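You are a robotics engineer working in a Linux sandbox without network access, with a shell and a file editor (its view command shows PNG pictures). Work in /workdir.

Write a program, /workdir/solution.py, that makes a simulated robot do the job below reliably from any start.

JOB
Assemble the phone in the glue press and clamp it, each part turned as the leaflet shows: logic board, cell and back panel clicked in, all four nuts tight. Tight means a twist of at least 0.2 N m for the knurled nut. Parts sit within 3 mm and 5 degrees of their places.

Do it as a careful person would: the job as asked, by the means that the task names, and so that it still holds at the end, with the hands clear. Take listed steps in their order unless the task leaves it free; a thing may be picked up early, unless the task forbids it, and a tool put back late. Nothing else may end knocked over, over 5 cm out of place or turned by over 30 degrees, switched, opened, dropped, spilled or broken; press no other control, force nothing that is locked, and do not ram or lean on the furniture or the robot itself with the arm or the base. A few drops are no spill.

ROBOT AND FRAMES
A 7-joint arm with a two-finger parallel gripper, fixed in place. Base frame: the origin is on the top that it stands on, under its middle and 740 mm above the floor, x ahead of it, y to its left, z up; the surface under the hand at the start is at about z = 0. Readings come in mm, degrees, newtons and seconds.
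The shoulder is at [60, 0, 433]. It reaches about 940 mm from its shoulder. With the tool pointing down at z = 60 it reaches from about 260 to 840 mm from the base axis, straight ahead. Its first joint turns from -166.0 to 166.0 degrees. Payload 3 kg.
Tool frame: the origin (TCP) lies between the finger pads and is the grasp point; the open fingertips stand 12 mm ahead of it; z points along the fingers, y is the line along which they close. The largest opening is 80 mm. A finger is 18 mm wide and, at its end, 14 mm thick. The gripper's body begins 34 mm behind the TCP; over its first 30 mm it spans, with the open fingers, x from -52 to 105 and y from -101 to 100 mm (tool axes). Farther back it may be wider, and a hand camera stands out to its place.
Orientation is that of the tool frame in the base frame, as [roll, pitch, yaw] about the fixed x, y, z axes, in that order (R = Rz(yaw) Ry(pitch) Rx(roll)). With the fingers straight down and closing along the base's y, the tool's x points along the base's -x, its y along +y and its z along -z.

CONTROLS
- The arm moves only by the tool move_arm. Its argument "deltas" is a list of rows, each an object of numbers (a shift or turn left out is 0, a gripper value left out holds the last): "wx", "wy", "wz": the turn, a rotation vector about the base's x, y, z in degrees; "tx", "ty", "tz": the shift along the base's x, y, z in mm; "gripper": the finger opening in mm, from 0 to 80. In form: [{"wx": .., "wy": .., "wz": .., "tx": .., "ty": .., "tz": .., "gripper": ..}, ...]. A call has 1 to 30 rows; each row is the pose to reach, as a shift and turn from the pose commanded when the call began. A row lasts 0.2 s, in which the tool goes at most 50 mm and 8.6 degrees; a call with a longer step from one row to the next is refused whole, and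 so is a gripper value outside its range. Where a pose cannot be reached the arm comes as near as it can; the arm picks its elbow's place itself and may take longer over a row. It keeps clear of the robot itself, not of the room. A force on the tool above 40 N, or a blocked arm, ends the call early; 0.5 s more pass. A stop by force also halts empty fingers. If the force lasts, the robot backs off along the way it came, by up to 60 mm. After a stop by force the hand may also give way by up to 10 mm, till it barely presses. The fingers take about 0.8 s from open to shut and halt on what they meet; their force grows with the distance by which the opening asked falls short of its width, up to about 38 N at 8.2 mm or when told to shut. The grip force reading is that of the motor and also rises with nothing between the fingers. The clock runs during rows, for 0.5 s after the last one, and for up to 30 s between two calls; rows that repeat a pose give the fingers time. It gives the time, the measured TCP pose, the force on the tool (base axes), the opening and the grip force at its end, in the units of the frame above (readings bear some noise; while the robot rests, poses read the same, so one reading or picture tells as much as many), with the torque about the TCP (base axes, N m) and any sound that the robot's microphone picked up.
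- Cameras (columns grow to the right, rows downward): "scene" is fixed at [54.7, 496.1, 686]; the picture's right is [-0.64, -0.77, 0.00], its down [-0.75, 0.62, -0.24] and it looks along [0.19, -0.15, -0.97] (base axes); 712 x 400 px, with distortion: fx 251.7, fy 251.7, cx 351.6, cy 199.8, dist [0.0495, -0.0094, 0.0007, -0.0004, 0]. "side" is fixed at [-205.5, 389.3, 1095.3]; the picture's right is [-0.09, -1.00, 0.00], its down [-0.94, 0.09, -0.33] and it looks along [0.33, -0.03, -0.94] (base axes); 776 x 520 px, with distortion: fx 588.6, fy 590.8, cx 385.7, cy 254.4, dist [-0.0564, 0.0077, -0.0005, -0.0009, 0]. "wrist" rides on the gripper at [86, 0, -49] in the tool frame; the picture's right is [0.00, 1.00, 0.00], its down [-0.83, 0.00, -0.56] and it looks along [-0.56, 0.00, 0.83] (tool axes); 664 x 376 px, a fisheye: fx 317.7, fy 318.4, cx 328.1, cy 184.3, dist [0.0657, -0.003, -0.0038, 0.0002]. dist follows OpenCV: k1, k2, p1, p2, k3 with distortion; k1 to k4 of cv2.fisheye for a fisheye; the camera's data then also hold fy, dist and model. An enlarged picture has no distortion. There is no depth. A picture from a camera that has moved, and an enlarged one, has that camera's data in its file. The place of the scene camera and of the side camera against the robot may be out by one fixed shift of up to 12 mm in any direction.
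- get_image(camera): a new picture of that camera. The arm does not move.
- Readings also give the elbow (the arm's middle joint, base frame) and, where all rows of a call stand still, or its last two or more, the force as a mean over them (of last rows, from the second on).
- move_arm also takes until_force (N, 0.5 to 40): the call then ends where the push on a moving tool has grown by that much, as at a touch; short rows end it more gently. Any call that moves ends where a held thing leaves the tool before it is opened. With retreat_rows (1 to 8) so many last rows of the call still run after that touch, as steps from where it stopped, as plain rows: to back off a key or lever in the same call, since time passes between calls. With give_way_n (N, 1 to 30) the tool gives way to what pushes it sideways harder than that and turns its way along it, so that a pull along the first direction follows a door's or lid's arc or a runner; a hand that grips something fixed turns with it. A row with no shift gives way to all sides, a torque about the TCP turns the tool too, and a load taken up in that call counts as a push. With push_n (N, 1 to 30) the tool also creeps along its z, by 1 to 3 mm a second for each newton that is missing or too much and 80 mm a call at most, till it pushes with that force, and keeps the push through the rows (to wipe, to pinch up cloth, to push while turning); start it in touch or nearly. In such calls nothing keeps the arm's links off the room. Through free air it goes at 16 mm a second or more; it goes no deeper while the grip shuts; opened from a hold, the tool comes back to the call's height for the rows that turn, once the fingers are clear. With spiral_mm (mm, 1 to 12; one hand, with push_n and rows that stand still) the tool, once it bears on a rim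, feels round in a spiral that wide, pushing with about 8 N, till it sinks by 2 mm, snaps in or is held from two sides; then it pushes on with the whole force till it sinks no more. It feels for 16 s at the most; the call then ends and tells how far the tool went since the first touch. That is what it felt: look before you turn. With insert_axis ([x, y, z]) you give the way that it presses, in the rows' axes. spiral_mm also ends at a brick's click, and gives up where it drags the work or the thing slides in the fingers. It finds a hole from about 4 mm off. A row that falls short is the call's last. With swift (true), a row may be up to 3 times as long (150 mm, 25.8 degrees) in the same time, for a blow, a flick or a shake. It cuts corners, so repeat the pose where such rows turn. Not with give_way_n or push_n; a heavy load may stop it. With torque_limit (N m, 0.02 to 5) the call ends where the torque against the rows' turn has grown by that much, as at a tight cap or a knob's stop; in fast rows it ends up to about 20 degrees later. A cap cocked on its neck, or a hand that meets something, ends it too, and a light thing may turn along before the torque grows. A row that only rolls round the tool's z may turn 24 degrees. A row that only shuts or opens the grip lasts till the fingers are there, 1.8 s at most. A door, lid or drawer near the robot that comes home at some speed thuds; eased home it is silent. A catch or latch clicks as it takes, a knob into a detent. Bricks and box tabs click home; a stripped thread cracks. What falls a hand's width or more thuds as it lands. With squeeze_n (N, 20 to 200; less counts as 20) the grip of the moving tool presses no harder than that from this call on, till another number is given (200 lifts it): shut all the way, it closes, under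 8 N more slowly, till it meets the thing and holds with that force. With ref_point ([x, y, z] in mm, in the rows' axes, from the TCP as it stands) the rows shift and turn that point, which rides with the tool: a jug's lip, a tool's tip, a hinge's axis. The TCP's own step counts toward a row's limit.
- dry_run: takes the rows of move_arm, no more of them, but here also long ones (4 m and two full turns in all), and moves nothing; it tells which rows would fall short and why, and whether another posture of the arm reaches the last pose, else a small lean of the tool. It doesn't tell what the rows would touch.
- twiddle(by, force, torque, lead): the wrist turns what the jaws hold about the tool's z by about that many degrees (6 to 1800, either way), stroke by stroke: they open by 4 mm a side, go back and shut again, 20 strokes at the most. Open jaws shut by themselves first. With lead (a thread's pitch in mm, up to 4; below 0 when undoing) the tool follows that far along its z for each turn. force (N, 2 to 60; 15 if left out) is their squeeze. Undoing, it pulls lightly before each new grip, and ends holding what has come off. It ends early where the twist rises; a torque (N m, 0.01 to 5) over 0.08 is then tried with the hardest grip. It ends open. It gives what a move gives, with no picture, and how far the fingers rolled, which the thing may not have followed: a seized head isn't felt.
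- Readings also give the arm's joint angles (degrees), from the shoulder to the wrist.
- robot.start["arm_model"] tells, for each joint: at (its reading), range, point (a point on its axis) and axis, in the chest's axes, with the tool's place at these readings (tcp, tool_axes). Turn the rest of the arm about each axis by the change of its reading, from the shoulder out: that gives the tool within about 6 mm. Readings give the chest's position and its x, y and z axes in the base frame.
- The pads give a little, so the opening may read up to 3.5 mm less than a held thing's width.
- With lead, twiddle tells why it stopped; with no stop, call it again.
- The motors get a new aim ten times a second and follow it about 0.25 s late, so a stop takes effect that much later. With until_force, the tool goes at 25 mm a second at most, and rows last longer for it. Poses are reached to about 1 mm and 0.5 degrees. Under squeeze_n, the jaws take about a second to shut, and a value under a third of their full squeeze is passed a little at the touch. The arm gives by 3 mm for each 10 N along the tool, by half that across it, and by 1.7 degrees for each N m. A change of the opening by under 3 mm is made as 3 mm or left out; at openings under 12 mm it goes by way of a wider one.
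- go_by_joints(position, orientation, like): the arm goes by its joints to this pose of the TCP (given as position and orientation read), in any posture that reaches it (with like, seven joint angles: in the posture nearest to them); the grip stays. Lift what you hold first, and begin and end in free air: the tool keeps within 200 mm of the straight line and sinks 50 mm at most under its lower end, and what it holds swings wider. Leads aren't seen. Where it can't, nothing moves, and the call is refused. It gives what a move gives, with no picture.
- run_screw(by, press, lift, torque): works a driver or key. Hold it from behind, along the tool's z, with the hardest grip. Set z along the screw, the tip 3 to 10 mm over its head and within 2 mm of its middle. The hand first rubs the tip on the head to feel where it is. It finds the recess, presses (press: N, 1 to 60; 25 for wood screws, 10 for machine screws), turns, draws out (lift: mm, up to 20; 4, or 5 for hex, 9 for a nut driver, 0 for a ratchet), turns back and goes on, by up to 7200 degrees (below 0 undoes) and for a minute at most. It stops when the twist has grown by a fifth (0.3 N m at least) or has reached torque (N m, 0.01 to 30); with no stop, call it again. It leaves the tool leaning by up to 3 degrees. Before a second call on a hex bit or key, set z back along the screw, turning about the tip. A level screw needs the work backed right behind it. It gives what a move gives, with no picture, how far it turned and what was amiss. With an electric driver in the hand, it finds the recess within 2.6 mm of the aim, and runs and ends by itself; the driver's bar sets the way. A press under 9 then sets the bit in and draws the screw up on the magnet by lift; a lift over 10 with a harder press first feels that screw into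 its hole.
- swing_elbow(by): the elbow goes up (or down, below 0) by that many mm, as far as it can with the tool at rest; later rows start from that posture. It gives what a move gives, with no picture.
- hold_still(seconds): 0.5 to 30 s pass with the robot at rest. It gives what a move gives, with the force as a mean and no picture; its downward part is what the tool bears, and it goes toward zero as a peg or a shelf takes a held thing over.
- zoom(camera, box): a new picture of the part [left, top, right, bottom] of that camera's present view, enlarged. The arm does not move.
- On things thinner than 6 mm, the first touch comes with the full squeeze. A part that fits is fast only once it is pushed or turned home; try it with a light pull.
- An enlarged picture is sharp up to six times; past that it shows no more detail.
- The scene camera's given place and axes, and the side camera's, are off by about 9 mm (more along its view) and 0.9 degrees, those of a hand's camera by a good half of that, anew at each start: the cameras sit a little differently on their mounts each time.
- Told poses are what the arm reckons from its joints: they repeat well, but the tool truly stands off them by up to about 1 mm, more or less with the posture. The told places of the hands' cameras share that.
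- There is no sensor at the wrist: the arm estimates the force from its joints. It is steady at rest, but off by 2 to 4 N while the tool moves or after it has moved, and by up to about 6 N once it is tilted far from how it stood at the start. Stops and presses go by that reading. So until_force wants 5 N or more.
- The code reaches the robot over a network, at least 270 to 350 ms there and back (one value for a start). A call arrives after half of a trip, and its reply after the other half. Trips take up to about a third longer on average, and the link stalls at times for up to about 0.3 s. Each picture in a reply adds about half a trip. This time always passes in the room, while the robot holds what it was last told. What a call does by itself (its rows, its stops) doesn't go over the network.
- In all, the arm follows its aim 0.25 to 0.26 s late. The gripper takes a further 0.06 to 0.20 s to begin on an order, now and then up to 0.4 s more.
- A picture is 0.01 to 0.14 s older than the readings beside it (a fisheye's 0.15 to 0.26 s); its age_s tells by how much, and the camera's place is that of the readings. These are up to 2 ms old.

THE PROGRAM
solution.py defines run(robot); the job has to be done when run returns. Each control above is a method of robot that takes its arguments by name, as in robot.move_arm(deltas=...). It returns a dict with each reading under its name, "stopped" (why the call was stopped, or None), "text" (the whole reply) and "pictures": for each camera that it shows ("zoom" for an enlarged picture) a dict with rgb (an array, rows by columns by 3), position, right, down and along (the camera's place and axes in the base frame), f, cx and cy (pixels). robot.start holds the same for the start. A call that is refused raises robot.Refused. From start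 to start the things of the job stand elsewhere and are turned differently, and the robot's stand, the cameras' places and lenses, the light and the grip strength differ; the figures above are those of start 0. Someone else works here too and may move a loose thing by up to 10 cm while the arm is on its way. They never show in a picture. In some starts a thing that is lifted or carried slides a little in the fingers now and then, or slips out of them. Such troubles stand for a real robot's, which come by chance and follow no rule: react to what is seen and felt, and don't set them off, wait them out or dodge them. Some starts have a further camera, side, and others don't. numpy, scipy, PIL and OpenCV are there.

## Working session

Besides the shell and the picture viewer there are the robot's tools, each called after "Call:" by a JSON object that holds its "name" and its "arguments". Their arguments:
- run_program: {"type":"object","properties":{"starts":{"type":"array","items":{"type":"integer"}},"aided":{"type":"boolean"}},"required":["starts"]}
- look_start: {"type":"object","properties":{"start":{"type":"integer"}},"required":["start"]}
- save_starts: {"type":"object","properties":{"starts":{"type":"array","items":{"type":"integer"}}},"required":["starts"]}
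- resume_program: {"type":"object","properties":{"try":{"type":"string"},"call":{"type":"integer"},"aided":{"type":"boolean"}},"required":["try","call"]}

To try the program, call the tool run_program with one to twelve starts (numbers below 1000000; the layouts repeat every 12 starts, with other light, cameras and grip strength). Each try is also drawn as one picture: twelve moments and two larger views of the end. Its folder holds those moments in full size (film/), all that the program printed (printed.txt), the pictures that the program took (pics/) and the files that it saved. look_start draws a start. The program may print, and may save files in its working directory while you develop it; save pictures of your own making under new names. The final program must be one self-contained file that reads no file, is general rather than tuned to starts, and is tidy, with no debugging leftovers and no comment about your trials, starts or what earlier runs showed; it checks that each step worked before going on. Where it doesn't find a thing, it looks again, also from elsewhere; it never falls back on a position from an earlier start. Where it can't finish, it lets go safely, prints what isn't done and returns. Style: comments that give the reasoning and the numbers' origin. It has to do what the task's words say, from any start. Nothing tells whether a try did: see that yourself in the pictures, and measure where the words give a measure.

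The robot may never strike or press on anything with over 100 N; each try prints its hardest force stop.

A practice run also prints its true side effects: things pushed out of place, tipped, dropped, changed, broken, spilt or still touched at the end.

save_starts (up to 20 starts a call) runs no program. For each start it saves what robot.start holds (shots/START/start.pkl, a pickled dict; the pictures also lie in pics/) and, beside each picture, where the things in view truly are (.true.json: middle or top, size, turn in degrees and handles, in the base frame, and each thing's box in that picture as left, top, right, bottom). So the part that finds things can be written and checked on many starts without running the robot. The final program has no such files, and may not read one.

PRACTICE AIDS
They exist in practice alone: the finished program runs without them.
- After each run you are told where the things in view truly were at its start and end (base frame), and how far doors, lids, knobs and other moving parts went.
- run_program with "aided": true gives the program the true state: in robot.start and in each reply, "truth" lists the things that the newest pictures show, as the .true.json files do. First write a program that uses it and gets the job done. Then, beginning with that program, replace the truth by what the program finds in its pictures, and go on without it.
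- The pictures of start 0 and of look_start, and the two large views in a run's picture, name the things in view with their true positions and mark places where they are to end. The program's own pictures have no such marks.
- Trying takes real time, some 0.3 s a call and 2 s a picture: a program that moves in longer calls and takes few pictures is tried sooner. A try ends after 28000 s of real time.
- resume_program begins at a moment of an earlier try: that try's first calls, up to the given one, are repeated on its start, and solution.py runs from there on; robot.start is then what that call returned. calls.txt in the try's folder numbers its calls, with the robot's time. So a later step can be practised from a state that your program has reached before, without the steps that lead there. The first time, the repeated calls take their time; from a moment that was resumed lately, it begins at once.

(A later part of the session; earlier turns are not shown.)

```bash
cd /workdir && cat src/j_scout.py src/l_job.py
```

```text
# ----------------------------------------------------------------------------
# Finding out where everything is.
# ----------------------------------------------------------------------------


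class Scout:
    def __init__(self, pilot):
        self.pilot, self.arm, self.room = pilot, pilot.arm, pilot.room
        self.mirages = []       # things that a close look did not bear out
        self.last_seen = None   # where a missing thing was
        self.overview = []      # the newest pictures of the whole table

    def press_from_above(self, spots):
        """A picture of the press and its pose in it, looked for round each spot in turn."""
        for spot in spots:
            if not self.pilot.go_to_see(spot, 440):
                continue
            for _, guess in search(PRESS, self.pilot.look(spot, 560), spot, 560, 0, 2):
                view = self.pilot.look(guess[:3, 3], 320)
                place, support = find_press(view, guess[:3, 3], 320)
                if support > 0.45:
                    # The arrow is the only light patch on the dark base.
                    ends = [apply(place, at_height(patch_points(rect(5, 8, x)), BASE_TOP)) for x in (-77, 77)]
                    light = [sample(view.rgb, view.project(end)).mean() for end in ends]
                    return view, place @ pose(yaw=180 * (light[1] > light[0]))
        raise Trouble("the press was not found")

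    def leaflet_from_above(self):
        """A picture of the leaflet and its pose. It is the one tall thing on the table."""
        press = self.room.press
        for x in (0, 100, -100):
            middle = apply(press, (x, 270, 135))
            if self.pilot.go_to_see(middle, 440, 15, cost=lambda tool: (inv(press) @ tool @ MOUNT)[1, 3] / 100):
                view = self.pilot.look(middle, 700)
                score, place = find_leaflet(view, press)
                if score > 0.4:
                    return view, place
        raise Trouble("the leaflet was not found")

    def calibrate_camera(self):
        """Look at the press from four sides: where it seems to move, the camera is off on its mount."""
        views, places, tried = [], [], []

        def sameness(tool):
            return max((tool[:2, 0] @ other[:2, 0] for other in tried), default=0) * 6

        for distance, slant in ((260, 15), (200, 15), (220, 30), (200, 15)) * 2:
            middle = apply(self.room.press, (0, 0, 20))
            if len(views) < 4 and self.pilot.go_to_see(middle, distance, slant, (0,), sameness):
                tried.append(self.arm.tcp)
                view = self.pilot.look(middle, 230)
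                place, support = find_press(view, middle, 260)
                if support > 0.78:
                    views.append(view)
                    places.append(place @ pose(yaw=180 * (place[:2, 0] @ self.room.press[:2, 0] < 0)))
                    self.arm.fix, press, _ = calibrate(views, places)
                    self.room.set_press(pose(*press[:3, 3], yaw_of(press)))
        if len(views) < 2:
            raise Trouble("the wrist camera does not show the press clearly")

    def survey(self, pictures):
        """Find the press, the leaflet and all the parts. The start's pictures only tell where to look first."""
        hints = sorted((hit for picture in pictures for hit in search(PRESS, View(picture), (300, 0), 1800, 0, 2)),
                       key=lambda hit: -hit[0])
        view, press = self.press_from_above([place[:3, 3] for _, place in hints[:3]] + [
            apply(pose(yaw=yaw), (450, 0, 0)) for yaw in (0, 40, -40, 80, -80, 120, -120)])
        self.arm.fix, press, _ = calibrate([view], [press])
        self.room.set_press(pose(*press[:2, 3], 0, yaw_of(press)))
        view, leaflet = self.leaflet_from_above()
        self.room.set_leaflet(leaflet, 20)
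        self.calibrate_camera()
        self.scan(0)
        view.camera = view.told @ self.arm.fix
        leaflet, support = fit(LEAFLET, leaflet, [view] + self.overview, (6, 6, 0.5, 0.2, 0.2, 1.5), self.room.stand)
        self.room.set_leaflet(leaflet, 4 if support > 0.6 else 10)
        self.take_stock(self.overview, KINDS)

    def scan(self, attempt):
        """Pictures of the table, which is 1300 x 830 mm with the press near its middle; each attempt from elsewhere."""
        columns = (-400, -200, 0, 200, 400) if attempt % 2 == 0 else (-500, -300, -100, 100, 300, 500)
        rows = (190, -80) if attempt % 2 == 0 else (260, 30, -200)
        self.overview = []
        for k, x in enumerate(columns):
            for y in rows[::(-1) ** k]:
                spot = apply(self.room.press, (x, y, 10))
                if self.pilot.go_to_see(spot, 330, 15 * min(attempt, 2), (15, 30)):
                    self.overview.append(self.pilot.look(spot, 430))

    def take_stock(self, views, kinds, stray=False):
        """Note the things of these kinds that are missing and that the views show."""
        room = self.room
        for kind in kinds:
            others = Shape().add(PRESS.solid, room.press, False)
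            for thing in room.things:
                others.add(thing.kind.solid, thing.place, False)

            def doubt(place):
                middle = apply(place, kind.middle)
                known, refuted = (sum(norm((middle - thing.middle)[:2]) < 0.6 * min(kind.size[:2])
                                      for thing in things if thing.kind is kind) for things in (room.things, self.mirages))
                on_another = others.heights(middle[None])[0] > 0
                return 0 if known else 0.6 ** refuted * (0.9 if stray else 0.6) ** on_another

            wanted = kind.count - len(room.of(kind))
            levels = (TRAY_TOP, GUIDE_TOP) if stray else (RAIL_TOP if kind.period else TRAY_TOP / 2,)
            for place in sightings(kind, views, room.walls(), wanted, doubt, levels, stray) if wanted else ():
                if tilt_of(place) < 60:
                    # Of the turns that look alike, take the one that is laid out as it is to be built in.
                    off = yaw_of(place) - yaw_of(room.press)
                    place = place @ pose(yaw=wrap(off, kind.period or 1) - off)
                room.things.append(Thing(kind, place, stray))

    def miss(self, thing):
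        self.room.things.remove(thing)
        self.last_seen = thing.middle

    def seek(self, kind):
        """Find a missing thing: first round the place where it was, from two sides, then on the whole table."""
        count, near, self.last_seen = len(self.room.of(kind)), self.last_seen, None
        for distance, slant in ((300, 0), (330, 30)) if near is not None else ():
            spot = np.r_[near[:2], 10]
            if self.pilot.go_to_see(spot, distance, slant):
                self.take_stock([self.pilot.look(spot, 330)], [kind], True)
                if len(self.room.of(kind)) > count:
                    return
        for attempt in range(3):
            self.scan(attempt)
            self.take_stock(self.overview, [kind], True)
            if len(self.room.of(kind)) > count:
                return
        raise Trouble(f"no {kind.name} was found")

    def close_views(self, thing, distance, field):
        """Pictures of the thing along two lines of sight, with little turning of the hand."""
        views = []

        def cost(tool):
            sight = unit((tool @ MOUNT)[:3, 3] - thing.middle)
            return (norm(turn_between(tool, self.arm.tcp)) / 20
                    + 4 * any(unit(view.eye - thing.middle) @ sight > 0.93 for view in views))

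        for slant in (15, 30):
            if self.pilot.go_to_see(thing.middle, distance, slant, cost=cost):
                views.append(self.pilot.look(thing.middle, field))
        return views

    def measure(self, thing, views):
        """Update a loose thing's pose from close pictures. False if they, or the newest, do not show it."""
        kind, screen = thing.kind, self.room.screen(thing)
        newest, views = views[-1:], showing(views, apply(thing.place, UP * kind.top), screen)
        if not views:
            return False
        place, sure = (examine_stray(kind, thing.place, views, screen) if thing.stray else
                       examine(kind, thing.place, views, screen, 0.7 if kind.period else 0.83))
        flat = kind.levelled(place)
        if norm(turn_between(flat, place)) < 3:
            # It lies flat, so at one of the known levels.
            levels = np.r_[self.room.press[2, 3] + np.array([0, TRAY_TOP, RAIL_TOP]), screen.heights(apply(flat, kind.skin))]
            rises = levels - kind.lowest(flat)
            own = np.abs(flat[2, :3])
            flat = judge(kind, shifted(flat, UP * rises[np.abs(rises).argmin()]), views, screen,
                         np.r_[2 - 1.6 * own, 0.3 + 1.7 * own], 4)
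            place, sure = flat if flat[1] > sure - 0.08 else (place, sure)
        if sure < 0.45 or fit(kind.shape, place, newest, (0.3,) * 6, screen, tries=1)[1] < 0.35:
            return False
        thing.place = place if kind.period else place @ pose(yaw=yaw_of(inv(place) @ thing.place))
        return True

    def measure_press(self, views, inside):
        """Update the press's pose from close pictures, with `inside` by the chassis in it. False if unclear."""
        room = self.room
        chassis = room.of(CHASSIS)[0] if inside else None
        shape, seat = (CHASSIS.shape, chassis.seat) if inside else (PRESS.shape, np.eye(4))
        place, support = fit(shape, room.press @ seat, views, (1, 1, 0.5, 0.1, 0.1, 0.4),
                             room.screen(chassis or PRESS), 0.7, 4)
        if support > 0.45:
            room.set_press(pose(*(place @ inv(seat))[:3, 3], yaw_of(place)))
        return support > 0.45

    def find_press_again(self):
        _, place = self.press_from_above([self.room.press[:3, 3]])
        self.room.set_press(pose(*place[:2, 3], self.room.press[2, 3], yaw_of(place)))

    def measure_hold(self):
        """Update how the held thing sits in the fingers."""
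        pilot, kind = self.pilot, self.pilot.held.kind
        grip = self.arm.tcp @ twist((0, 0, TIP - 2))
        place = self.arm.tcp @ pilot.hold
        shape = Shape().add(kind.shape, inv(grip) @ place)
        view = self.arm.look(apply(place, kind.middle), 2.4 * kind.radius + 16)
        best = fit(shape, grip, [view], (0.5, 1, 0.25, 1, 1, 1.5), None, 0.7, 3)
        if best[1] < 0.7:
            # It has slid: the pads leave it free only to shift in their plane and to pivot.
            slid = fit(shape, grip, [view], (4, 0.5, 3, 1, 12, 1.5), None, 0.75, 24)
            best = slid if slid[1] > best[1] + 0.08 else best
        if best[1] > 0.35:
            hold = inv(self.arm.tcp) @ best[0] @ inv(grip) @ place
            pilot.hold = hold if kind.period else hold @ pose(yaw=yaw_of(inv(hold) @ pilot.hold))
        return best[1] > 0.35

    def tie_heights(self, rise):
        """The fingertips found the press that much higher than the pictures did: so is the camera, then."""
        self.arm.fix = twist(MOUNT[2, :3] * -rise) @ self.arm.fix
        self.room.set_press(shifted(self.room.press, UP * rise))

    def bare_spots(self, thing):
        """Spots on the table with room for the thing and the hand, which a new picture shows to be bare."""
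        room, radius = self.room, thing.kind.radius + 8
        spots = np.dstack(np.meshgrid(np.arange(-540, 541, 30), np.arange(-270, 361, 30), [0])).reshape(-1, 3)
        spots = apply(room.press, spots)
        reach = np.linalg.norm(spots[:, :2] - room.chain.shoulder[:2], axis=1)
        space = np.minimum(room.screen(thing).distance(spots + 10 * UP, 200) - radius - 20,
                           room.walls().distance(spots + 70 * UP, 200) - radius - 70)
        costs = np.abs(reach - 480) / 100 - np.minimum(space, 60) / 30
        left = [k for k in np.argsort(costs) if space[k] > 0 and 280 < reach[k] < 740]
        while left:
            middle = spots[left[0]]
            near = [k for k in left if norm(spots[k] - middle) < 100]
            left = [k for k in left if k not in near]
            if self.pilot.go_to_see(middle, 330):
                view = self.pilot.look(middle, 200 + 2 * radius)
                yield from [spots[k] for k in near if is_bare(view, spots[k], radius)][:6:2]
# ----------------------------------------------------------------------------
# The job.
# ----------------------------------------------------------------------------


class Job:
    def __init__(self, robot):
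        self.arm, self.room = Arm(robot), Room(robot.start)
        self.pilot = Pilot(self.arm, self.room)
        self.scout = Scout(self.pilot)
        self.hands = Hands(self.scout)
        self.to_do = ([(f"{kind.name} in its place", self.build_in, kind, seat) for kind, seat in STEPS]
                      + [("nut tight", self.tighten, seat) for kind, seat in STEPS if kind is NUT] * 2)     # then once more

    def seated(self, seat):
        return next((thing for thing in self.room.things if thing.seat is seat), None)

    def build_in(self, kind, seat):
        room, hands = self.room, self.hands
        while not self.seated(seat):
            if not self.pilot.held:
                if len(room.of(kind)) < kind.count:
                    self.scout.seek(kind)
                loose = [thing for thing in room.of(kind) if thing.seat is None]
                if len(loose) > 1:
                    loose.sort(key=lambda thing: hands.planner.way_to_take(thing, room.press @ seat)[0].cost)
                hands.take(loose[0], seat)
            elif not hands.put(seat):
                hands.set_aside(room.press @ seat)
                raise Trouble("it has to be taken another way")
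        hands.make_fast(self.seated(seat))

    def tighten(self, seat):
        self.hands.tighten(self.seated(seat))

    def recover(self):
        """Get clear after a step has failed, and note a load that is gone."""
        arm, pilot = self.arm, self.pilot
        if self.hands.latest:
            self.hands.planner.failed.append(self.hands.latest.tool)
        if pilot.held and not self.hands.holds():
            thing, pilot.held = pilot.held, None
            thing.place = arm.tcp @ pilot.hold
            self.scout.miss(thing)
        if not pilot.held and arm.gap > 3:
            arm.grip(min(80, arm.gap + OPEN_TO_LEAVE))
        arm.feel(shifted(arm.tcp, UP * max(0, CARRY + 30 - arm.tcp[2, 3])), 5, 15)

    def work(self):
        while self.to_do:
            name, step, *details = self.to_do[0]
            for attempt in range(16):
                try:
                    step(*details)
                    break
                except (Trouble, self.arm.robot.Refused) as trouble:
                    print(f"{name}: {trouble}")
                    self.recover()
            else:
                raise Trouble(f"gave up on: {name}")
            self.to_do.pop(0)
            self.hands.latest, self.hands.chanced, self.hands.planner.failed = None, False, []

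    def finish(self):
        """Let go of what is held, and take the hand up and away."""
        try:
            if self.pilot.held:
                self.hands.set_aside()
        except Trouble:
            self.hands.let_go()
        self.arm.move(shifted(self.arm.aim, UP * max(0, 180 - self.arm.aim[2, 3])), step=25)


def run(robot):
    job = Job(robot)
    try:
        # The leaflet is 270 mm high, and the hand may start beside it.
        job.arm.move(shifted(job.arm.aim, UP * max(0, 380 - job.arm.aim[2, 3])))
        job.scout.survey(robot.start["pictures"].values())
        job.work()
    except (Trouble, robot.Refused) as trouble:
        print(trouble)
    try:
        job.finish()
    except (Trouble, robot.Refused) as trouble:
        print(trouble)
    print("Not done: " + ", ".join(step[0] for step in job.to_do) if job.to_do else "Done.")
```

```bash
cd /workdir && cat src/k_hands.py
```

```text
# ----------------------------------------------------------------------------
# Taking, putting, pressing and turning.
# ----------------------------------------------------------------------------


def differ(a, b, mm, degrees):
    return norm(a[:3, 3] - b[:3, 3]) > mm or norm(turn_between(a, b)) > degrees


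def tips_height(tool):
    return apply(tool, [(-9, 0, TIP), (9, 0, TIP)])[:, 2].min()


class Hands:
    def __init__(self, scout):
        self.scout, self.pilot, self.arm, self.room = scout, scout.pilot, scout.arm, scout.room
        self.planner = Planner(self.room)
        self.width = 0.0        # of the held thing between the pads
        self.latest = None      # the way last tried
        self.chanced = False    # whether the thing now being built in has once been left where it fell

    def hover(self, way):
        if way.tool is None:
            raise Trouble("the hand has no room there")
        self.latest = way
        goal = shifted(way.tool, way.back)
        if not self.pilot.travel(goal, self.room.chain.solve([goal], way.joints)[0][0]):
            raise Trouble("no free route was found")

    def peek(self, way, point, field):
        """A list with a picture from beside the way's hover pose, if there is room for one."""
        there = self.pilot.go_to_peek(point, shifted(way.tool, way.back), way.joints)
        return [self.pilot.look(point, field)] if there else []

    def holds(self):
        return abs(self.arm.gap - (self.width - 1)) < 2.5       # the pads give by about 1 mm

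    def check_hold(self):
        if not self.holds():
            raise Trouble("it is no longer in the fingers")

    def take(self, thing, seat):
        """Pick the thing up; if it can be done, in such a way that it can be put in the seat."""
        field, views, goal = 2.4 * thing.kind.radius + 40, [], self.room.press @ seat
        for _ in range(5):
            way, self.width = self.planner.way_to_take(thing, goal)
            if way.tool is None:
                way, self.width = self.planner.way_to_take(thing)
            if way.tool is None and len(views) > 1 or thing.fumbles >= (2 if thing.stray else 4):
                self.drag(thing)
                raise Trouble("it had to be dragged clear")
            planned = thing.place
            if way.tool is None or thing.stray and not views:
                views = self.scout.close_views(thing, 200, field)
            else:
                self.arm.grip(self.width + OPEN_TO_TAKE)
                if len(views) < 2:
                    views += self.peek(way, thing.middle, field)
                    if self.scout.measure(thing, views) and differ(planned, thing.place, 6, 10):
                        continue
                self.hover(way)
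                views.append(self.pilot.look(thing.middle, field))
            if not self.scout.measure(thing, views[-3:]):
                # It may have been moved between the pictures.
                views, planned = views[-1:], np.eye(4)
                if not self.scout.measure(thing, views):
                    self.scout.mirages.append(thing)
                    self.scout.miss(thing)
                    raise Trouble("it is not where it was seen")
            if self.fell_home(thing, seat):
                return
            if self.latest is way and not differ(planned, thing.place, 6, 10):
                way = self.planner.taker(thing, self.width)(0, thing.place @ inv(planned) @ way.tool, way.joints)
                if way.tool is not None:
                    return self.grasp(thing, way)
        thing.fumbles += 1
        raise Trouble("no way was found to take it")

    def fell_home(self, thing, seat):
        """Take a thing that has fallen into its seat, or all but, as put there; but once only."""
        kind, off = thing.kind, inv(self.room.press @ seat) @ thing.place
        near = (norm(off[:2, 3]) < 3 and abs(off[2, 3]) < 4 and tilt_of(off) < 20
                and abs(wrap(yaw_of(off), kind.period or 1)) < 8)
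        if near and not self.chanced:
            thing.place, thing.seat, self.chanced = self.room.press @ seat, seat, True
        return thing.seat is not None

    def grasp(self, thing, way):
        arm, back = self.arm, unit(way.back)
        thing.fumbles += 1
        arm.move(shifted(way.tool, 30 * back), step=15, rest=0)
        if not arm.feel(shifted(way.tool, 5 * back), 4) and not arm.settle(way.tool, back, 0.6):
            if thing.stray and tips_height(way.tool) < thing.kind.lowest(thing.place) + 2.5 and thing.kind.top < 4.4:
                arm.feel(shifted(arm.aim, -1.5 * UP), 0.5)      # a thin thing is only caught right at the floor
        if norm(arm.tcp[:3, 3] - way.tool[:3, 3]) > 2:
            arm.move(shifted(way.tool, way.back), step=10)
            raise Trouble("the fingers met something beside it")
        arm.grip(0)
        if not self.holds():
            arm.grip(self.width + OPEN_TO_TAKE)
            arm.move(shifted(way.tool, way.back), step=10)
            raise Trouble("the fingers did not shut on it")
        self.pilot.held, self.pilot.hold, thing.fumbles = thing, inv(arm.tcp) @ thing.place, 0
        arm.move(shifted(arm.aim, way.back), step=10)
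        self.check_hold()

    def drag(self, thing):
        """With the fingertips on it, draw a thing that can't be taken to where it can. It is then to be found anew."""
        points = apply(thing.place, thing.kind.skin)
        top = points[np.linalg.norm((points - thing.middle)[:, :2], axis=1) < 9, 2].max()
        spot, leeway = pose(*thing.middle[:2], top, yaw_of(thing.place)), np.full(2, min(10, thing.kind.radius))
        for shift in self.planner.drags(thing)[:24:3]:
            way = self.planner.way_to_touch(spot, thing, leeway, shift)
            if way.tool is not None:
                self.slide(way, shift, 3)
                thing.place = shifted(thing.place, shift)
                break
        self.scout.miss(thing)
        self.planner.failed, self.latest = [], None

    def release(self, way, place, seat=None):
        thing, self.pilot.held = self.pilot.held, None
        thing.place, thing.seat = place, seat
        self.arm.grip(self.width + OPEN_TO_LEAVE)
        self.arm.move(shifted(self.arm.aim, way.back), step=10)

    def put(self, seat):
        """Put the held thing in its seat. False if that can't be done the way it is held."""
        arm, pilot, room, thing = self.arm, self.pilot, self.room, self.pilot.held
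        inside = seat[2, 3] == FLOOR
        mouth = RIM if inside else STUD_TOP if thing.kind in (SLEEVE, BAR, NUT) else GUIDE_TOP
        views, jams = [], 0
        for _ in range(8):
            self.check_hold()
            way = self.planner.way_to_put(thing, pilot.hold, self.width, room.press @ seat)
            if way.tool is None:
                return False
            spot, hold = apply(room.press, seat[:3, 3] * (0.7, 0.7, 1)), pilot.hold
            planned = inv(room.press) @ way.tool @ hold
            views = views or self.peek(way, spot, 170)
            self.hover(way)
            self.check_hold()
            if not self.scout.measure_hold():
                return False
            if differ(hold, pilot.hold, 3, 5):
                continue
            if not self.scout.measure_press(views + [pilot.look(spot, 170)], inside):
                self.scout.find_press_again()
                views = []
                continue
            # After a jam, aim a little aside, by turns to all sides.
            tool = shifted(room.press @ planned @ inv(pilot.hold), pose(yaw=137 * jams)[:3, 0] * 0.3 * max(0, jams - 1))
            above = max(0, mouth + 1.5 - seat[2, 3] - way.drop)
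            if not arm.feel(shifted(tool, UP * (above + 3)), 5) and not arm.settle(shifted(tool, UP * above), UP, 0.3):
                if above:
                    arm.feel(shifted(arm.aim, -UP * (above + (not way.drop))), 2)
            self.check_hold()
            if arm.tcp[2, 3] - tool[2, 3] < 3:      # a part that clicks rests 1.4 mm high till then
                self.release(way, room.press @ seat, seat)
                return True
            jams += 1
            arm.move(shifted(tool, way.back), step=10)
        raise Trouble("it does not go into its seat")

    def set_aside(self, goal=None):
        """Put the held thing down, where it lay or on a bare spot, so that it can be taken anew for the goal."""
        thing, hold = self.pilot.held, self.pilot.hold
        origin = thing.place
        if least_tip(thing.kind, inv(hold)[None])[0] > 12:
            return self.tip_over()
        for place in self.places_aside(thing):
            way = self.planner.way_to_put(thing, hold, self.width, place)
            thing.place, thing.stray = place, thing.stray or place is not origin
            useful = way.cost < 14 and (goal is None or self.planner.way_to_take(thing, goal)[0].cost < 18)
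            thing.place = origin
            if useful and self.set_down(way):
                return
        self.tip_over()

    def tip_over(self):
        """Set the held thing down as nearly the right way up as the hand can; it is to be found anew as it falls."""
        thing = self.pilot.held
        for spot in self.scout.bare_spots(thing):
            way = self.planner.way_to_tip(thing, self.pilot.hold, self.width, spot)
            if way.tool is not None and self.set_down(way):
                return self.scout.miss(thing)
        raise Trouble("no place was found to put it down")

    def set_down(self, way):
        """Lower the held thing by feel, for a bare spot may be on a tray, and let go. False if nothing bears it."""
        self.hover(way)
        borne = (self.arm.feel(shifted(way.tool, UP * (TRAY_TOP + 4)), 5)
                 or self.arm.feel(shifted(way.tool, -UP * 5 * (not way.drop)), 1.5) or way.drop > 0)
        if borne:
            self.release(way, shifted(self.arm.tcp @ self.pilot.hold, -UP * way.drop))
        else:
            self.lift_off(way)
        return borne

    def places_aside(self, thing):
        """The thing's rails, if it came from there; then bare spots, with it facing the arm as the press does."""
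        def bearing(point):
            return np.degrees(np.arctan2(*(point - self.room.chain.shoulder)[1::-1]))

        if not thing.stray:
            yield thing.place
        for spot in self.scout.bare_spots(thing):
            yaw = yaw_of(self.room.press) + bearing(spot) - bearing(self.room.press[:3, 3])
            yield from (pose(*spot, yaw + turn) for turn in ((0, 45, -45) if thing.kind.period else (0,)))

    def let_go(self):
        """Lower the held thing till it touches, wherever that is, and let go."""
        self.arm.feel(shifted(self.arm.aim, -UP * self.arm.aim[2, 3]), 4)
        self.release(Way(0, None, None, 60 * UP, 0), self.arm.tcp @ self.pilot.hold)

    def inspect(self, thing, views):
        """How the thing lies against its seat, as a pose in the press's axes. One that is far off counts as loose."""
        kind, seat, screen = thing.kind, self.room.press @ thing.seat, self.room.screen(thing)
        place, sure = judge(kind, seat, views, screen, (1.5, 1.5, 0.7, 2, 2, 3), 4)
        if sure < 0.45 and len(views) > 1:
            place, sure = surest([(place, sure), examine(kind, seat, views, screen)])
        off = inv(seat) @ place
        near = norm(off[:2, 3]) < 7 and tilt_of(off) < 40 and abs(wrap(yaw_of(off), kind.period or 1)) < 20
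        return off if sure > 0.4 and near else None

    def look_into_press(self, thing):
        """Inspect the thing from two sides."""
        views = self.scout.close_views(thing, 170, max(90, 2.4 * thing.kind.radius + 30))
        self.scout.measure_press(views, thing.seat[2, 3] == FLOOR)
        off = self.inspect(thing, views)
        if off is None:
            self.scout.miss(thing)
            raise Trouble("it does not lie in its seat")
        return off

    def way_onto(self, thing, height, drag=np.zeros(3)):
        """The way to set the shut fingertips on a built-in thing, which is to be that high in the press."""
        leeway = np.minimum(thing.kind.size[:2] / 2 + 2, 10) * (thing.kind in LOOSE_FITS) + 2
        return self.planner.way_to_touch(self.room.press @ pose(*thing.seat[:2, 3], height),
                                         None if thing.kind is CHASSIS else thing, leeway, drag)

    def touch(self, way):
        self.arm.grip(0)
        self.hover(way)
        if not self.arm.feel(shifted(way.tool, 5 * UP), 5):
            self.arm.feel(shifted(way.tool, -6 * UP), 1)

    def slide(self, way, shift, step):
        """Draw along what the fingertips come down on: they grip it better than it grips what it lies on."""
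        self.touch(way)
        self.arm.move(self.arm.aim, self.arm.aim, shifted(self.arm.aim, shift), step=step, rest=2, push_n=4)
        self.arm.move(shifted(way.tool, shift + way.back), step=15)

    def lift_off(self, way):
        self.arm.move(shifted(way.tool, way.back), step=15)

    def stands_proud(self, thing):
        """Whether the fingertips find the thing higher than it would be in its seat."""
        top = FLOOR if thing.kind is CHASSIS else max(RIM, thing.seat[2, 3] + thing.kind.top)
        way = self.way_onto(thing, top + 2)
        self.touch(way)
        proud = tips_height(self.arm.tcp) - self.room.press[2, 3] - top
        self.lift_off(way)
        if thing.kind is CHASSIS and abs(proud) < 2:
            self.scout.tie_heights(proud)
            return False
        return proud > (0.8 if thing.kind in LOOSE_FITS else 1.5)       # a rib is 2.3 mm high

    def clicks(self, thing):
        """Press the thing home, no harder than it takes. True if it clicks, or is found to be down already."""
        arm, snaps, top = self.arm, self.arm.snaps, thing.seat[2, 3] + thing.kind.top
        way = self.way_onto(thing, top - 0.3)
        self.touch(way)
        for force in (12, 19, 27, 35):
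            if arm.snaps == snaps:
                # The arm gives by 0.3 mm for each newton.
                arm.move(shifted(arm.aim, -UP * (0.3 * force + 5)), step=0.7, until_force=force)
        proud = tips_height(arm.tcp) - self.room.press[2, 3] - top
        self.lift_off(way)
        return arm.snaps > snaps or proud < 0.6         # it rests 1.4 mm high till it clicks

    def rub(self, thing, off, count):
        """Drag a thing that rests on a rib or a wall toward its seat, so that it falls in."""
        toward = -off[:3, 3] * (1, 1, 0)
        # If the pictures' way has failed twice, try all round.
        drag = self.room.press[:3, :3] @ (unit(toward) * (norm(toward) + 1) if count % 3 < 2 and norm(toward) > 0.3
                                          else 2 * pose(yaw=137 * count)[:3, 0])
        top = FLOOR if thing.kind is CHASSIS else max(RIM, thing.seat[2, 3] + thing.kind.top)
        self.slide(self.way_onto(thing, top + 2, drag), drag, 0.5)

    def make_fast(self, thing):
        """See that the thing lies in its seat, and press it home if it is one that clicks."""
        kind = thing.kind
        off = self.inspect(thing, [self.pilot.look(thing.middle, 2.4 * kind.radius + 30)])
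        for count in range(9):
            if off is None or count:
                off = self.look_into_press(thing)
            if kind in (SLEEVE, BAR, NUT):      # threaded on its stud, it can be nowhere else
                return
            if count:
                self.rub(thing, off, count - 1)
            if self.clicks(thing) if kind in CLICK_FITS else not self.stands_proud(thing):
                return
        self.scout.miss(thing)
        raise Trouble("it does not go home")

    def tighten(self, nut):
        """Turn the nut down, stroke by stroke, till three grips in a row meet the twist at once."""
        arm, gap = self.arm, NUT.size[0] + OPEN_TO_TAKE
        way, stroke = self.planner.way_to_turn(nut)
        arm.grip(gap)
        self.hover(way)
        if arm.feel(way.tool, 4):
            raise Trouble("the fingers met something beside the nut")
        before, stops, self.width = nut.turned, 0, NUT.size[0]
        while stops < 3:
            if nut.turned > before + 11 * 360:
                raise Trouble("the nut turns without getting tight")
            arm.grip(0)
            self.check_hold()
            # The thread's pitch is 1 mm. The reading is noisy, so the limit is well over the 0.2 N m asked;
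            # but once the thread's 6.2 turns are used up, it must be one at which a weak grip does not slip.
            free = arm.move(*(shifted(tool, -UP * k * 7.5 / 360) for k, tool in enumerate(stroke) if k),
                            torque_limit=0.33 if nut.turned < 7.5 * 360 else 0.23)
            angle = norm(turn_between(way.tool, arm.tcp))
            nut.turned += angle
            stops = 0 if free else stops + 1 if angle < 40 else 1
            arm.grip(gap)
            arm.move(*stroke[:max(1, int(angle / 7.5)):3][::-1], turn=24, swift=True)
        self.lift_off(way)
```

```bash
cd /workdir && cat dev/hook.py dev/drop.py dev/lib.py dev/lib2.py dev/dsum.py dev/sum.py dev/t12.py dev/build.py dev/sub.py
```

```text
# ---- development hook: logging, checkpoints ----
import pickle,time,os,functools,traceback,glob
np.set_printoptions(precision=2,suppress=True,linewidth=200)
def sh(T): return np.r_[T[:3,3],Rotation.from_matrix(T[:3,:3]).as_euler('xyz',degrees=True)]
class G: n=0; t=0; log=None; depth=0; job=None; views=0; truth=[]; t0=time.time(); last=None
def L(*a): G.log.write(f'{G.n:4d} {G.t:6.0f} '+' '*G.depth+' '.join(f'{x:.2f}' if isinstance(x,(float,np.floating)) else str(x) for x in a)+'\n'); G.log.flush()
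class Spy:
    def __init__(s,r): s.r=r; s.start=r.start; s.Refused=r.Refused
    def __getattr__(s,k):
        def f(**kw):
            try: x=getattr(s.r,k)(**kw)
            except s.r.Refused as e: L('!REFUSED',k,str(e)[:30],G.q,np.round(kw.get('like',0)),np.round(kw.get('position',0))); raise
            G.n+=1; G.t=x.get('time',G.t); G.last=x; G.q=x.get('joint angles',getattr(G,'q',0))
            if x.get('truth'): G.truth=x['truth']
            odd=[l[:110] for l in x['text'].split('\n') if l.startswith('heard') or 'out of reach' in l]
            st=x.get('stopped')
            if st or odd:
                calm=st and ('as much as was asked' in st or 'torque grew' in st)
                L('.' if calm and not odd else '!',k,(st or '')[:25 if calm else 150] if not calm else st[-22:],odd or '',np.array(x['position']),np.array(x['ft_force']),'gap',x['finger_gap'],*(('tq',x['wrist_torque'],x['grasp_force']) if 'torque_limit' in kw else ()))
            return x
        return f
def trace(cls,name,pre=None,post=None):
    old=getattr(cls,name)
    @functools.wraps(old)
    def new(*a,**k):
        if pre: L(name,*pre(*a,**k))
        G.depth+=bool(pre); t=time.process_time()
        try: r=old(*a,**k)
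        except Exception as e:
            G.depth-=bool(pre); L('!',name,'raised',repr(e)); raise
        G.depth-=bool(pre)
        said=post and post(r,*a,**k)
        if said is not None: L(name,'->',*said,f'[{time.process_time()-t:.0f}s]' if time.process_time()-t>4 else '')
        return r
    setattr(cls,name,new)
_look=Arm.look
def look(s,point,field):
    v=_look(s,point,field); v.no=G.n
    d={k:x for k,x in v.__dict__.items() if k not in('_tones','hand','rgb')}; d.update(solids=v.hand.solids,boxes=v.hand.boxes,tcp=s.tcp,truth=G.truth)
    os.makedirs('views',exist_ok=True); pickle.dump(d,open(f'views/{G.n}.pkl','wb')); cv2.imwrite(f'views/{G.n}.png',v.rgb[:,:,::-1],[cv2.IMWRITE_PNG_COMPRESSION,1])
    return v
Arm.look=look
FITS=[]
_fit=fit
def fit(shape,guess,views,spread,screen=None,enough=.8,tries=8):
    r=_fit(shape,guess,views,spread,screen,enough,tries); FITS.append(r); return r
_judge=judge
def judge(*a):
    r=_judge(*a); SURE.append(r[1]); return r
SURE=[]
def sup(): s=[round(f[1],2) for f in FITS[-3:]]; n=len(FITS); FITS.clear(); u=max(SURE,default=0); SURE.clear(); return f'sup{s}/{n} sure {u:.2f}'
def wy(w): return 'NONE' if w.tool is None else f'cost {w.cost:.1f} lean {180-tilt_of(w.tool):.0f} drop {w.drop:.1f} q {np.round(w.joints).astype(int)}'
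TN={'chassis':'phone chassis','camera':'rear camera','buzzer':'buzzer motor','speaker':'ringer speaker','port board':'port board','logic board':'logic board','cell':'pouch cell','back panel':'back panel','pressure plate':'pressure plate','bar':'clamp bar','sleeve':'stop sleeve','nut':'knurled nut'}
def trus(kind,near): return sorted((x for x in G.truth if x['name']==TN[kind.name]),key=lambda x:norm(x['centre']-near))
def tru(t): return ''.join(f"TRUE {np.array(x['centre']).astype(int)} t{x['tilt']} y{x['yaw']:.0f}" for x in trus(t.kind,t.middle)[:1])
def nos(V): return [v.no for v in V]
trace(Planner,'way_to_take',None,lambda r,s,t,p=None:(wy(r[0]),'w',r[1],'' if r[0].tool is None else sh(inv(t.place)@r[0].tool).round()))
trace(Planner,'way_to_put',None,lambda r,*a:(wy(r),))
trace(Planner,'way_to_touch',None,lambda r,s,p,*a:(wy(r),'' if r.tool is None else sh(inv(s.room.press)@r.tool).round(1)))
trace(Planner,'way_to_turn',None,lambda r,*a:(wy(r[0]),len(r[1])))
trace(Scout,'measure',None,lambda r,s,t,V:(r,nos(V),sh(t.place),sup(),tru(t) if t.stray else ''))
trace(Scout,'measure_press',None,lambda r,s,V,i:(r,nos(V),sh(s.room.press)[[0,1,2,5]],sup()))
trace(Scout,'calibrate_camera',None,lambda r,s:(sh(s.arm.fix),sh(s.room.press),sup()))
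trace(Scout,'take_stock',None,lambda r,s,V,k,*a:(nos(V),[(t.kind.name[:4],*sh(t.place)[[0,1,2,5]].round().astype(int).tolist(),int(tilt_of(t.place))) for t in s.room.things if t.kind in k],sup()))
trace(Scout,'tie_heights',None,lambda r,s,x:(x,))
trace(Scout,'seek',lambda s,k:(k.name,s.last_seen))
trace(Scout,'find_press_again',lambda s:())
_mh=Scout.measure_hold
def mh(s):
    h=s.pilot.hold; r=_mh(s); L('measure_hold ->',r,[G.n],sh(inv(h)@s.pilot.hold),sup()); return r
Scout.measure_hold=mh
trace(Arm,'settle',None,lambda r,s,g,b,w:(r,s.tcp[:3,3]-g[:3,3],turn_between(g,s.tcp)))
trace(Hands,'take',lambda s,t,p:(t.kind.name,))
trace(Hands,'grasp',None,lambda r,s,*a:('gap',s.arm.gap,s.width,s.arm.reply['grasp_force']))
trace(Hands,'put',lambda s,seat:())
trace(Hands,'set_aside',lambda s,g=None:())
trace(Hands,'release',lambda s,w,p,seat=None:(sh(inv(p)@s.arm.tcp@s.pilot.hold),))
trace(Hands,'inspect',None,lambda r,s,t,V:(nos(V),None if r is None else sh(r),sup()))
trace(Hands,'drag',lambda s,t:())
trace(Hands,'tip_over',lambda s:())
trace(Hands,'slide',lambda s,w,x,st:(x,))
trace(Planner,'way_to_tip',None,lambda r,s,t,h,*a:(wy(r),'' if r.tool is None else tipped_by(t.kind,r.tool@h)))
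trace(Hands,'touch',None,lambda r,s,*a:(tips_height(s.arm.tcp)-s.room.press[2,3],))
trace(Hands,'stands_proud',None,lambda r,*a:(r,))
trace(Hands,'clicks',None,lambda r,*a:(r,))
trace(Hands,'rub',lambda s,t,o,c:(c,))
trace(Hands,'tighten',lambda s,n:(),lambda r,s,n:(n.turned,))
trace(Pilot,'route',None,lambda r,s,a,b,c:(len(r),a.round(),b.round()) if len(r)>2 or not r else None)
KN={k.name:k for k in KINDS}
def save_state(j):
    seats=[s for k,s in STEPS]
    st=dict(n=G.n,fix=j.arm.fix,aim=j.arm.aim,press=j.room.press,beyond=j.room.beyond.__dict__,left=len(j.to_do),overview=nos(j.scout.overview),dir=getattr(G,'dir',os.getcwd()),
      things=[(t.kind.name,t.place,next((i for i,s in enumerate(seats) if s is t.seat),None)) for t in j.room.things])
    pickle.dump(st,open(f'state{G.n}.pkl','wb'))
def load_view(d,no):
    x=pickle.load(open(f'{d}/views/{no}.pkl','rb')); v=View.__new__(View); v.__dict__.update(x); v._tones={}; v.hand=Shape(); v.hand.solids=x['solids']; v.hand.boxes=x['boxes']
    v.rgb=cv2.imread(f'{d}/views/{no}.png')[:,:,::-1].copy(); return v
def load_state(j,st):
    j.arm.fix=st['fix']; j.room.press=st['press']; j.room.beyond.__dict__.update(st['beyond']); j.to_do=j.to_do[len(j.to_do)-st['left']:]; j.arm.aim=st['aim']
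    for n,p,i in st['things']:
        t=Thing(KN[n],p); t.seat=None if i is None else STEPS[i][1]; j.room.things.append(t)
    j.scout.overview=[load_view(st['dir'],no) for no in st['overview']]; G.dir=st['dir']
STOP_AT=0
class Todo(list):
    def pop(s,k):
        r=list.pop(s,k); save_state(G.job); L('== done',r[0],f'real {time.time()-G.t0:.0f} cpu {time.process_time():.0f}')
        if len(s)<=STOP_AT: s.clear()
        return r
_work=Job.work
def work(j):
    G.job=j; j.to_do=Todo(j.to_do); save_state(j); L('== start',f'real {time.time()-G.t0:.0f} cpu {time.process_time():.0f}'); _work(j)
Job.work=work
_run=run
def run(robot):
    G.log=open('log.txt','w'); spy=Spy(robot)
    try:
        if 'pictures' in robot.start and 'wrist' in robot.start['pictures'] and robot.start['time']==0: return _run(spy)
        d,n=open('/workdir/dev/resume.txt').read().split(); st=pickle.load(open(f'/workdir/runs/{d}/state{n}.pkl','rb')); G.n=int(n)
        s0=pickle.load(open(f"/workdir/shots/{int(d.split('start')[1])%12}/start.pkl",'rb'))
        spy.start=dict(s0,**{k:v for k,v in robot.start.items() if k!='pictures'}); spy.start['pictures']=spy.get_image(camera='wrist')['pictures']
        j=Job(spy); load_state(j,st); j.work(); j.finish()
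    except Exception:
        L(traceback.format_exc()); print(traceback.format_exc()[-600:])
# ---- development: drop each part once on its way (even starts mod 24 < 12) or turn it over (else), and let the program recover
import re
S=int(re.findall(r'start(\d+)',os.getcwd())[0]); RNG=np.random.default_rng(S+int(os.path.basename(os.getcwd())[:3])*1000); FLIP=(S//12)%2==1
STOP_AT=8
class D: left=None; done=set(); data=[]
def shots(job,thing,near):
    sc,p=job.scout,job.pilot; V=[]
    t=trus(thing.kind,near)
    p.go_to_see(np.r_[near[:2],10],300,0); V.append(p.look(np.r_[near[:2],10],330))
    t=trus(thing.kind,near)
    if t: L('## DROPPED',thing.kind.name,'from',near.round(),'press',apply(inv(job.room.press),t[0]['centre']).round(),'TRUE',t[0]['centre'],'t',t[0]['tilt'],'y',t[0]['yaw'],V[0].no)
    else: L('## DROPPED',thing.kind.name,'unseen')
    save_state(job)
_gbj=Arm.go_by_joints
def slip(s):
    job=G.job; s.grip(0); D.left=None; D.pending=(job.pilot.held,apply(s.tcp@job.pilot.hold,job.pilot.held.kind.middle)); raise Trouble('SLIP')
def gbj(s,goal,like):
    if D.left is not None and G.job.pilot.held:
        q=np.linspace(s.joints,like,200); T=G.job.room.chain.forward(q)[0]; d=np.r_[0,np.cumsum(np.linalg.norm(np.diff(T[:,:3,3],axis=0),axis=1))]
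        if d[-1]>D.left:
            n=int(np.searchsorted(d,D.left)); cost=d/RNG.uniform(18,40)+np.arange(200)*np.abs(q[1]-q[0]).max()/7
            ks=[int(np.searchsorted(cost,c)) for c in np.arange(cost[n],0,-1)][::-1]
            if len(ks)>20: _gbj(s,T[ks[-20]],q[ks[-20]]); ks=ks[-19:]
            more=[min(199,int(np.searchsorted(cost,cost[n]+c))) for c in (1,2)]
            rows=s.rows([T[k] for k in ks+more])
            for r in rows[-2:]: r['gripper']=min(80.,s.gap+14)
            try: s.note(s.robot.move_arm(deltas=rows))
            except s.robot.Refused: s.grip(min(80,s.gap+14))
            s.aim=s.tcp; slip(s)
        D.left-=d[-1]
    return _gbj(s,goal,like)
Arm.go_by_joints=gbj
_mh2=Scout.measure_hold
def mh2(s):
    if D.left is not None: s.arm.grip(min(80,s.arm.gap+14)); slip(s.arm)
    return _mh2(s)
Scout.measure_hold=mh2
_rec=Job.recover
def rec(j):
    _rec(j)
    if getattr(D,'pending',None): p,D.pending=D.pending,None; shots(j,*p)
Job.recover=rec
_take=Hands.take
def take(s,thing,seat):
    kind=thing.kind; first=id(seat) not in D.done and (kind is not CHASSIS or RNG.random()<.3 and not FLIP)
    if first and FLIP:
        ups=kind.ups; kind.ups=-ups if len(ups)==1 else np.array([(1.,0,0),(-1,0,0)]) if kind.period else np.array([pose(yaw=y)[:3,0] for y in range(0,360,10)])
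        old=Planner.way_to_take; s.planner.way_to_take=lambda t,p=None: old(s.planner,t)
        try: _take(s,thing,seat); D.done.add(id(seat)); s.tip_over()
        finally: kind.ups=ups; del s.planner.way_to_take
        D.pending=(thing,thing.middle); s.latest=None; raise Trouble('FLIPPED')
    _take(s,thing,seat)
    if first and s.pilot.held:
        D.done.add(id(seat)); far=norm((s.arm.tcp[:3,3]-s.room.press[:3,3])[:2])
        D.left=RNG.uniform(15,far+30) if RNG.random()<.55 else max(15,far+RNG.uniform(-110,110))
Hands.take=take
def seek(s,kind):
    count,near,s.last_seen=len(s.room.of(kind)),s.last_seen,None
    if near is not None:
        for distance,slant in ((300,0),(330,30)):
            spot=np.r_[near[:2],10]
            if s.pilot.go_to_see(spot,distance,slant):
                s.take_stock([s.pilot.look(spot,330)],[kind],True)
                if len(s.room.of(kind))>count:
                    t=s.room.of(kind)[-1]; L('seek found',t.middle,tilt_of(t.place),tru(t))
                    x=trus(kind,t.middle)
                    if x and norm(x[0]['centre'][:2]-t.middle[:2])>12: L('!! WRONG FIND'); s.close_views(Thing(kind,pose(*x[0]['centre'])),200,2.4*kind.radius+40)
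                    return
    L('!! SEEK FAILED'); x=trus(kind,near if near is not None else np.zeros(3))
    if x: s.close_views(Thing(kind,pose(*x[0]['centre'])),200,2.4*kind.radius+40)
    raise GiveUp
Scout.seek=seek
class GiveUp(Exception): pass
def work2(j):
    G.job=j; j.to_do=Todo(j.to_do); save_state(j)
    while j.to_do:
        name,step,*details=j.to_do[0]
        for attempt in range(8):
            try: step(*details); break
            except GiveUp: L('!! GAVE UP',name); break
            except (Trouble,j.arm.robot.Refused) as t:
                L('trouble:',t)
                try: j.recover()
                except Trouble: pass
        else: L('!! GAVE UP',name)
        if j.pilot.held: j.hands.let_go()
        D.left=None; j.to_do.pop(0); j.hands.latest,j.hands.chanced,j.hands.planner.failed=None,False,[]
Job.work=work2
import sys,pickle,glob,time,json
sys.path.insert(0,'/workdir/dev')
for _f in sorted(glob.glob('/workdir/src/*.py')): exec(compile(open(_f).read(),_f,'exec'))
from mont import mont
from scipy.optimize import least_squares
np.set_printoptions(precision=2,suppress=True,linewidth=170)
def load(f): return pickle.load(open(sorted(glob.glob(f))[-1],'rb'))
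def sh(T): return np.r_[T[:3,3],Rotation.from_matrix(T[:3,:3]).as_euler('xyz',degrees=True)]
def over(v,*ov,im=None,col=(0,255,0),step=.5):
    im=v.rgb[:,:,::-1].copy() if im is None else im
    for s,T in ov:
        uv=v.project(apply(T,s.seen(apply(inv(T),v.eye),step)[0])); uv=np.rint(uv[v.inside(uv)]).astype(int); im[uv[:,1],uv[:,0]]=col
    return im
TN={'chassis':'phone chassis','camera':'rear camera','buzzer':'buzzer motor','speaker':'ringer speaker','port board':'port board','logic board':'logic board','cell':'pouch cell','back panel':'back panel','pressure plate':'pressure plate','bar':'clamp bar','sleeve':'stop sleeve','nut':'knurled nut'}
def truth(layout,kind):
    out={}
    for f in glob.glob(f'/workdir/shots/{layout%12}/pics/*.true.json'):
        for t in json.load(open(f))['things']:
            if t['name']==TN[kind.name]: out[tuple(t['centre'])]=pose(*t['centre'][:2],t['foot_top_z'][0],t['yaw'])
    return [out[k] for k in sorted(out)]
def mkview(d):
    if isinstance(d,list): return [mkview(x) for x in d]
    if not isinstance(d,dict): return d
    v=View.__new__(View); v.__dict__.update(d); v._tones={}; v.hand=Shape(); v.hand.solids=d.get('solids',[]); v.hand.boxes=d.get('boxes',np.tile([[-1e4]*3,[1e4]*3],(len(v.hand.solids),1,1))); return v
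def survey(n): return {k:mkview(x) for k,x in load(f'/workdir/runs/*_start{n}/survey.pkl').items()}
def mkroom(n):
    S=survey(n); room=Room(load(f'/workdir/shots/{n}/start.pkl')); P=S['P']; P=pose(*P[:2,3],0,yaw_of(P))
    if n in(2,9): P=pose(450,-230,0,180)
    room.press=P; v=S['leaf']; v.camera=v.told@S['fix']; L=S['Lf'] if n in(0,2,9) else fit(LEAFLET,S['Lf'],[v]+S['scan'],(6,6,.5,.2,.2,1.5),stand_shape())[0]; room.set_leaflet(L,4); room.leaf=L
    old=load(f'/tmp/sight_all.pkl')[n]
    for k in KINDS:
        L=[T for s,T in old['nut'][:4]] if k is NUT else [shifted(T,-UP*.0) for T in truth(n,k)]
        for T in L:
            if k is NUT and tilt_of(T)<24: T=pose(*T[:2,3],8*(T[2,3]>4),0)
            if k.period: T=pose(*T[:2,3],16,yaw_of(T))
            room.things.append(Thing(k,T))
    return room
exec(open('/workdir/dev/lib.py').read())
KN={k.name:k for k in KINDS}
def load_view(d,no):
    d=d if d.startswith('/') else '/workdir/runs/'+d
    x=pickle.load(open(f'{d}/views/{no}.pkl','rb')); v=View.__new__(View); v.__dict__.update(x); v._tones={}; v.hand=Shape(); v.hand.solids=x['solids']; v.hand.boxes=x['boxes']
    v.rgb=cv2.imread(f'{d}/views/{no}.png')[:,:,::-1].copy(); return v
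def state_room(d,n):
    st=pickle.load(open(f'/workdir/runs/{d}/state{n}.pkl','rb')); room=Room(load(f"/workdir/shots/{int(d.split('start')[1])%12}/start.pkl"))
    room.press=st['press']; room.beyond.__dict__.update(st['beyond'])
    for n,p,i in st['things']:
        t=Thing(KN[n],p); t.seat=None if i is None else STEPS[i][1]; room.things.append(t)
    return room
def show(d,nos,w=440):
    ims=[cv2.resize(load_view(d,n).rgb[:,:,::-1],(w,w),interpolation=cv2.INTER_AREA) if isinstance(n,int) else cv2.resize(n,(w,w),interpolation=cv2.INTER_AREA) for n in nos]
    for im,n in zip(ims,nos):
        if isinstance(n,int): cv2.putText(im,str(n),(5,20),0,.6,(0,255,255),1)
    c=min(len(ims),max(1,1400//w)); ims+=[ims[0]*0]*(-len(ims)%c)
    cv2.imwrite('/workdir/v/a.png',np.vstack([np.hstack(ims[i:i+c]) for i in range(0,len(ims),c)]))
import re
def drops(run):
    """(dir, view number, kind, centre, tilt, yaw) of each drop"""
    out=[]
    for d in sorted(glob.glob(f'/workdir/runs/{run}*')):
        for l in open(d+'/log.txt'):
            m=re.search(r'## DROPPED (.*) from \[(.*?)\] press.*TRUE \[(.*?)\] t (\d+) y (\S+) (\d+)',l)
            if m: out.append((d.split('/')[-1],int(m[6]),KN[m[1]],np.array(eval(m[3])),int(m[4]),float(m[5]),np.array(m[2].split(),float)))
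    return out
def crop(v,p,mm,w=220,im=None):
    uv=v.project(np.array(p,float)); r=mm/2*v.scale(np.array(p,float))
    M=np.array([[w/2/r,0,w/2-uv[0]*w/2/r],[0,w/2/r,w/2-uv[1]*w/2/r]])
    return cv2.warpAffine(v.rgb[:,:,::-1].copy() if im is None else im,M,(w,w),flags=cv2.INTER_AREA)
def sheet(ims,labels,c=6):
    for im,t in zip(ims,labels): cv2.putText(im,t,(3,14),0,.45,(0,255,255),1)
    ims=ims+[ims[0]*0]*(-len(ims)%c); cv2.imwrite('/workdir/v/a.png',np.vstack([np.hstack(ims[i:i+c]) for i in range(0,len(ims),c)]))
def viewnos(d): return sorted(int(f.split('/')[-1][:-4]) for f in glob.glob(f'/workdir/runs/{d}/views/*.pkl'))
"""one line per drop: python3 dev/dsum.py 026"""
import sys,glob,re
for d in sorted(glob.glob(f'/workdir/runs/{sys.argv[1]}*')):
    print('#',d.split('/')[-1]); line=''
    ab={'it is not where it was seen':'N','it had to be dragged clear':'D','it has to be taken another way':'A','the fingers met something beside it':'M','the fingers did not shut on it':'S','no way was found to take it':'W','it does not lie in its seat':'L','it has slipped out of the fingers':'slip','SLIP':'','FLIPPED':'','it does not go into its seat':'J','it does not go home':'H','no free route was found':'R','the hand has no room there':'room','no place was found to put it down':'P'}
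    for l in open(d+'/log.txt'):
        b=l[12:].strip()
        if b.startswith('## DROPPED'):
            m=re.match(r'## DROPPED (\w+).*press \[(.*?)\].* t (\d+) y \S+ (\d+)',b)
            line+=f"{m[4]} {m[1]} ({','.join(x.strip('.') for x in m[2].split())}) t{m[3]}: " if m else b
        elif b.startswith('trouble:'): line+=ab.get(b[9:],b[9:40])+' ' if ab.get(b[9:])!='' else ''
        elif b.startswith('!! WRONG'): line+='wrong '
        elif b.startswith('!! SEEK'): line+='SEEKFAIL '
        elif b.startswith('!! GAVE'): line+='GAVEUP '
        elif 'force' in b and b.startswith('! m') : line+='40N '
        elif b.startswith('== done'):
            if len(sys.argv)<3 or line.split(':')[-1].strip(): print(' ',line or b[8:18])
            line=''
    if line: print('  ..',line)
"""condensed view of run logs: python3 dev/sum.py 022"""
import sys,glob,re
for d in sorted(glob.glob(f'/workdir/runs/{sys.argv[1]}*')):
    L=open(d+'/log.txt').read().split('\n'); print('#',d.split('/')[-1],L[-2][:70]); last=None; cur=''
    turns=[]
    for l in L:
        b=l[12:].strip()
        if b.startswith('take ') and not b.startswith('take raised'): cur=b[5:]
        if b.startswith('tighten ->'): turns.append(int(float(b.split()[2])))
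        odd=(b.startswith('!') and 'heard: snap' not in b and not b.startswith(('! take raised','! put raised')) or b.startswith(('! take raised','! put raised')) and 'raised' not in (last or '')
             or b.startswith(('rub','seek','set_aside','find_press_again','Traceback')) or b.startswith(('measure_hold -> False','measure_press -> False','clicks -> False')) or b.startswith('inspect') and 'None' in b)
        if b.startswith('measure_hold -> True'):
            x=[float(t) for t in re.findall(r'\] \[([^\]]*)\]',b)[0].split()]
            odd=max(map(abs,x[:3]))>2 or max(map(abs,x[3:5]))>3
        if odd and b!=last: print('  ',l[:5],cur[:7],b[:125]); last=b
        elif not odd and b.startswith(('take','==')): last=None if b.startswith('==') or 'raised' in (last or '') and 0 else last
    print('   turns',turns,'snaps',sum('heard: snap' in l for l in L))
# search stage only, cached
exec(open('/workdir/dev/lib2.py').read())
part=int(sys.argv[1]); out={}
for i,(d,no,k,c,t,y,near) in enumerate(drops('026')):
    if i%2!=part: continue
    room=state_room(d,no); v=load_view(d,no); t0=time.time()
    hits=[h for level in (16,) for h in search(k,v,*v.field(),level,12,True)]
    hits=[(s,p) for s,p in hits if all(norm((apply(p,k.middle)-th.middle)[:2])>.6*min(k.size[:2]) for th in room.of(k))]
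    out[d,no]=hits
    rank=[j for j,(s,p) in enumerate(hits) if norm(v.project(apply(p,k.middle))-v.project(c))/v.scale(c)<max(5,k.radius/3)]
    print(d[9:],no,k.name[:4],'t',t,'rank',rank[:1],*([round(hits[rank[0]][0],2),round(tilt_of(hits[rank[0]][1]))] if rank else []),'top',[round(h[0],2) for h in hits[:3]],f'{time.time()-t0:.0f}s',flush=True)
pickle.dump(out,open(f'/tmp/hits{part}.pkl','wb'))
import glob,sys
src=[open(f).read().rstrip('\n') for f in sorted(glob.glob('/workdir/src/*.py'))]
txt=src[0]
for s in src[1:]: txt+='\n\n\n'+s.lstrip('\n')
for f in sys.argv[1:]: txt+='\n\n\n'+open(f).read()
open('/workdir/solution.py','w').write(txt.rstrip('\n')+'\n')
compile(txt,'s','exec')
def sub(f,a,b):
    f='/workdir/'+f; s=open(f).read(); assert s.count(a)==1,(f,a,s.count(a)); open(f,'w').write(s.replace(a,b))
```

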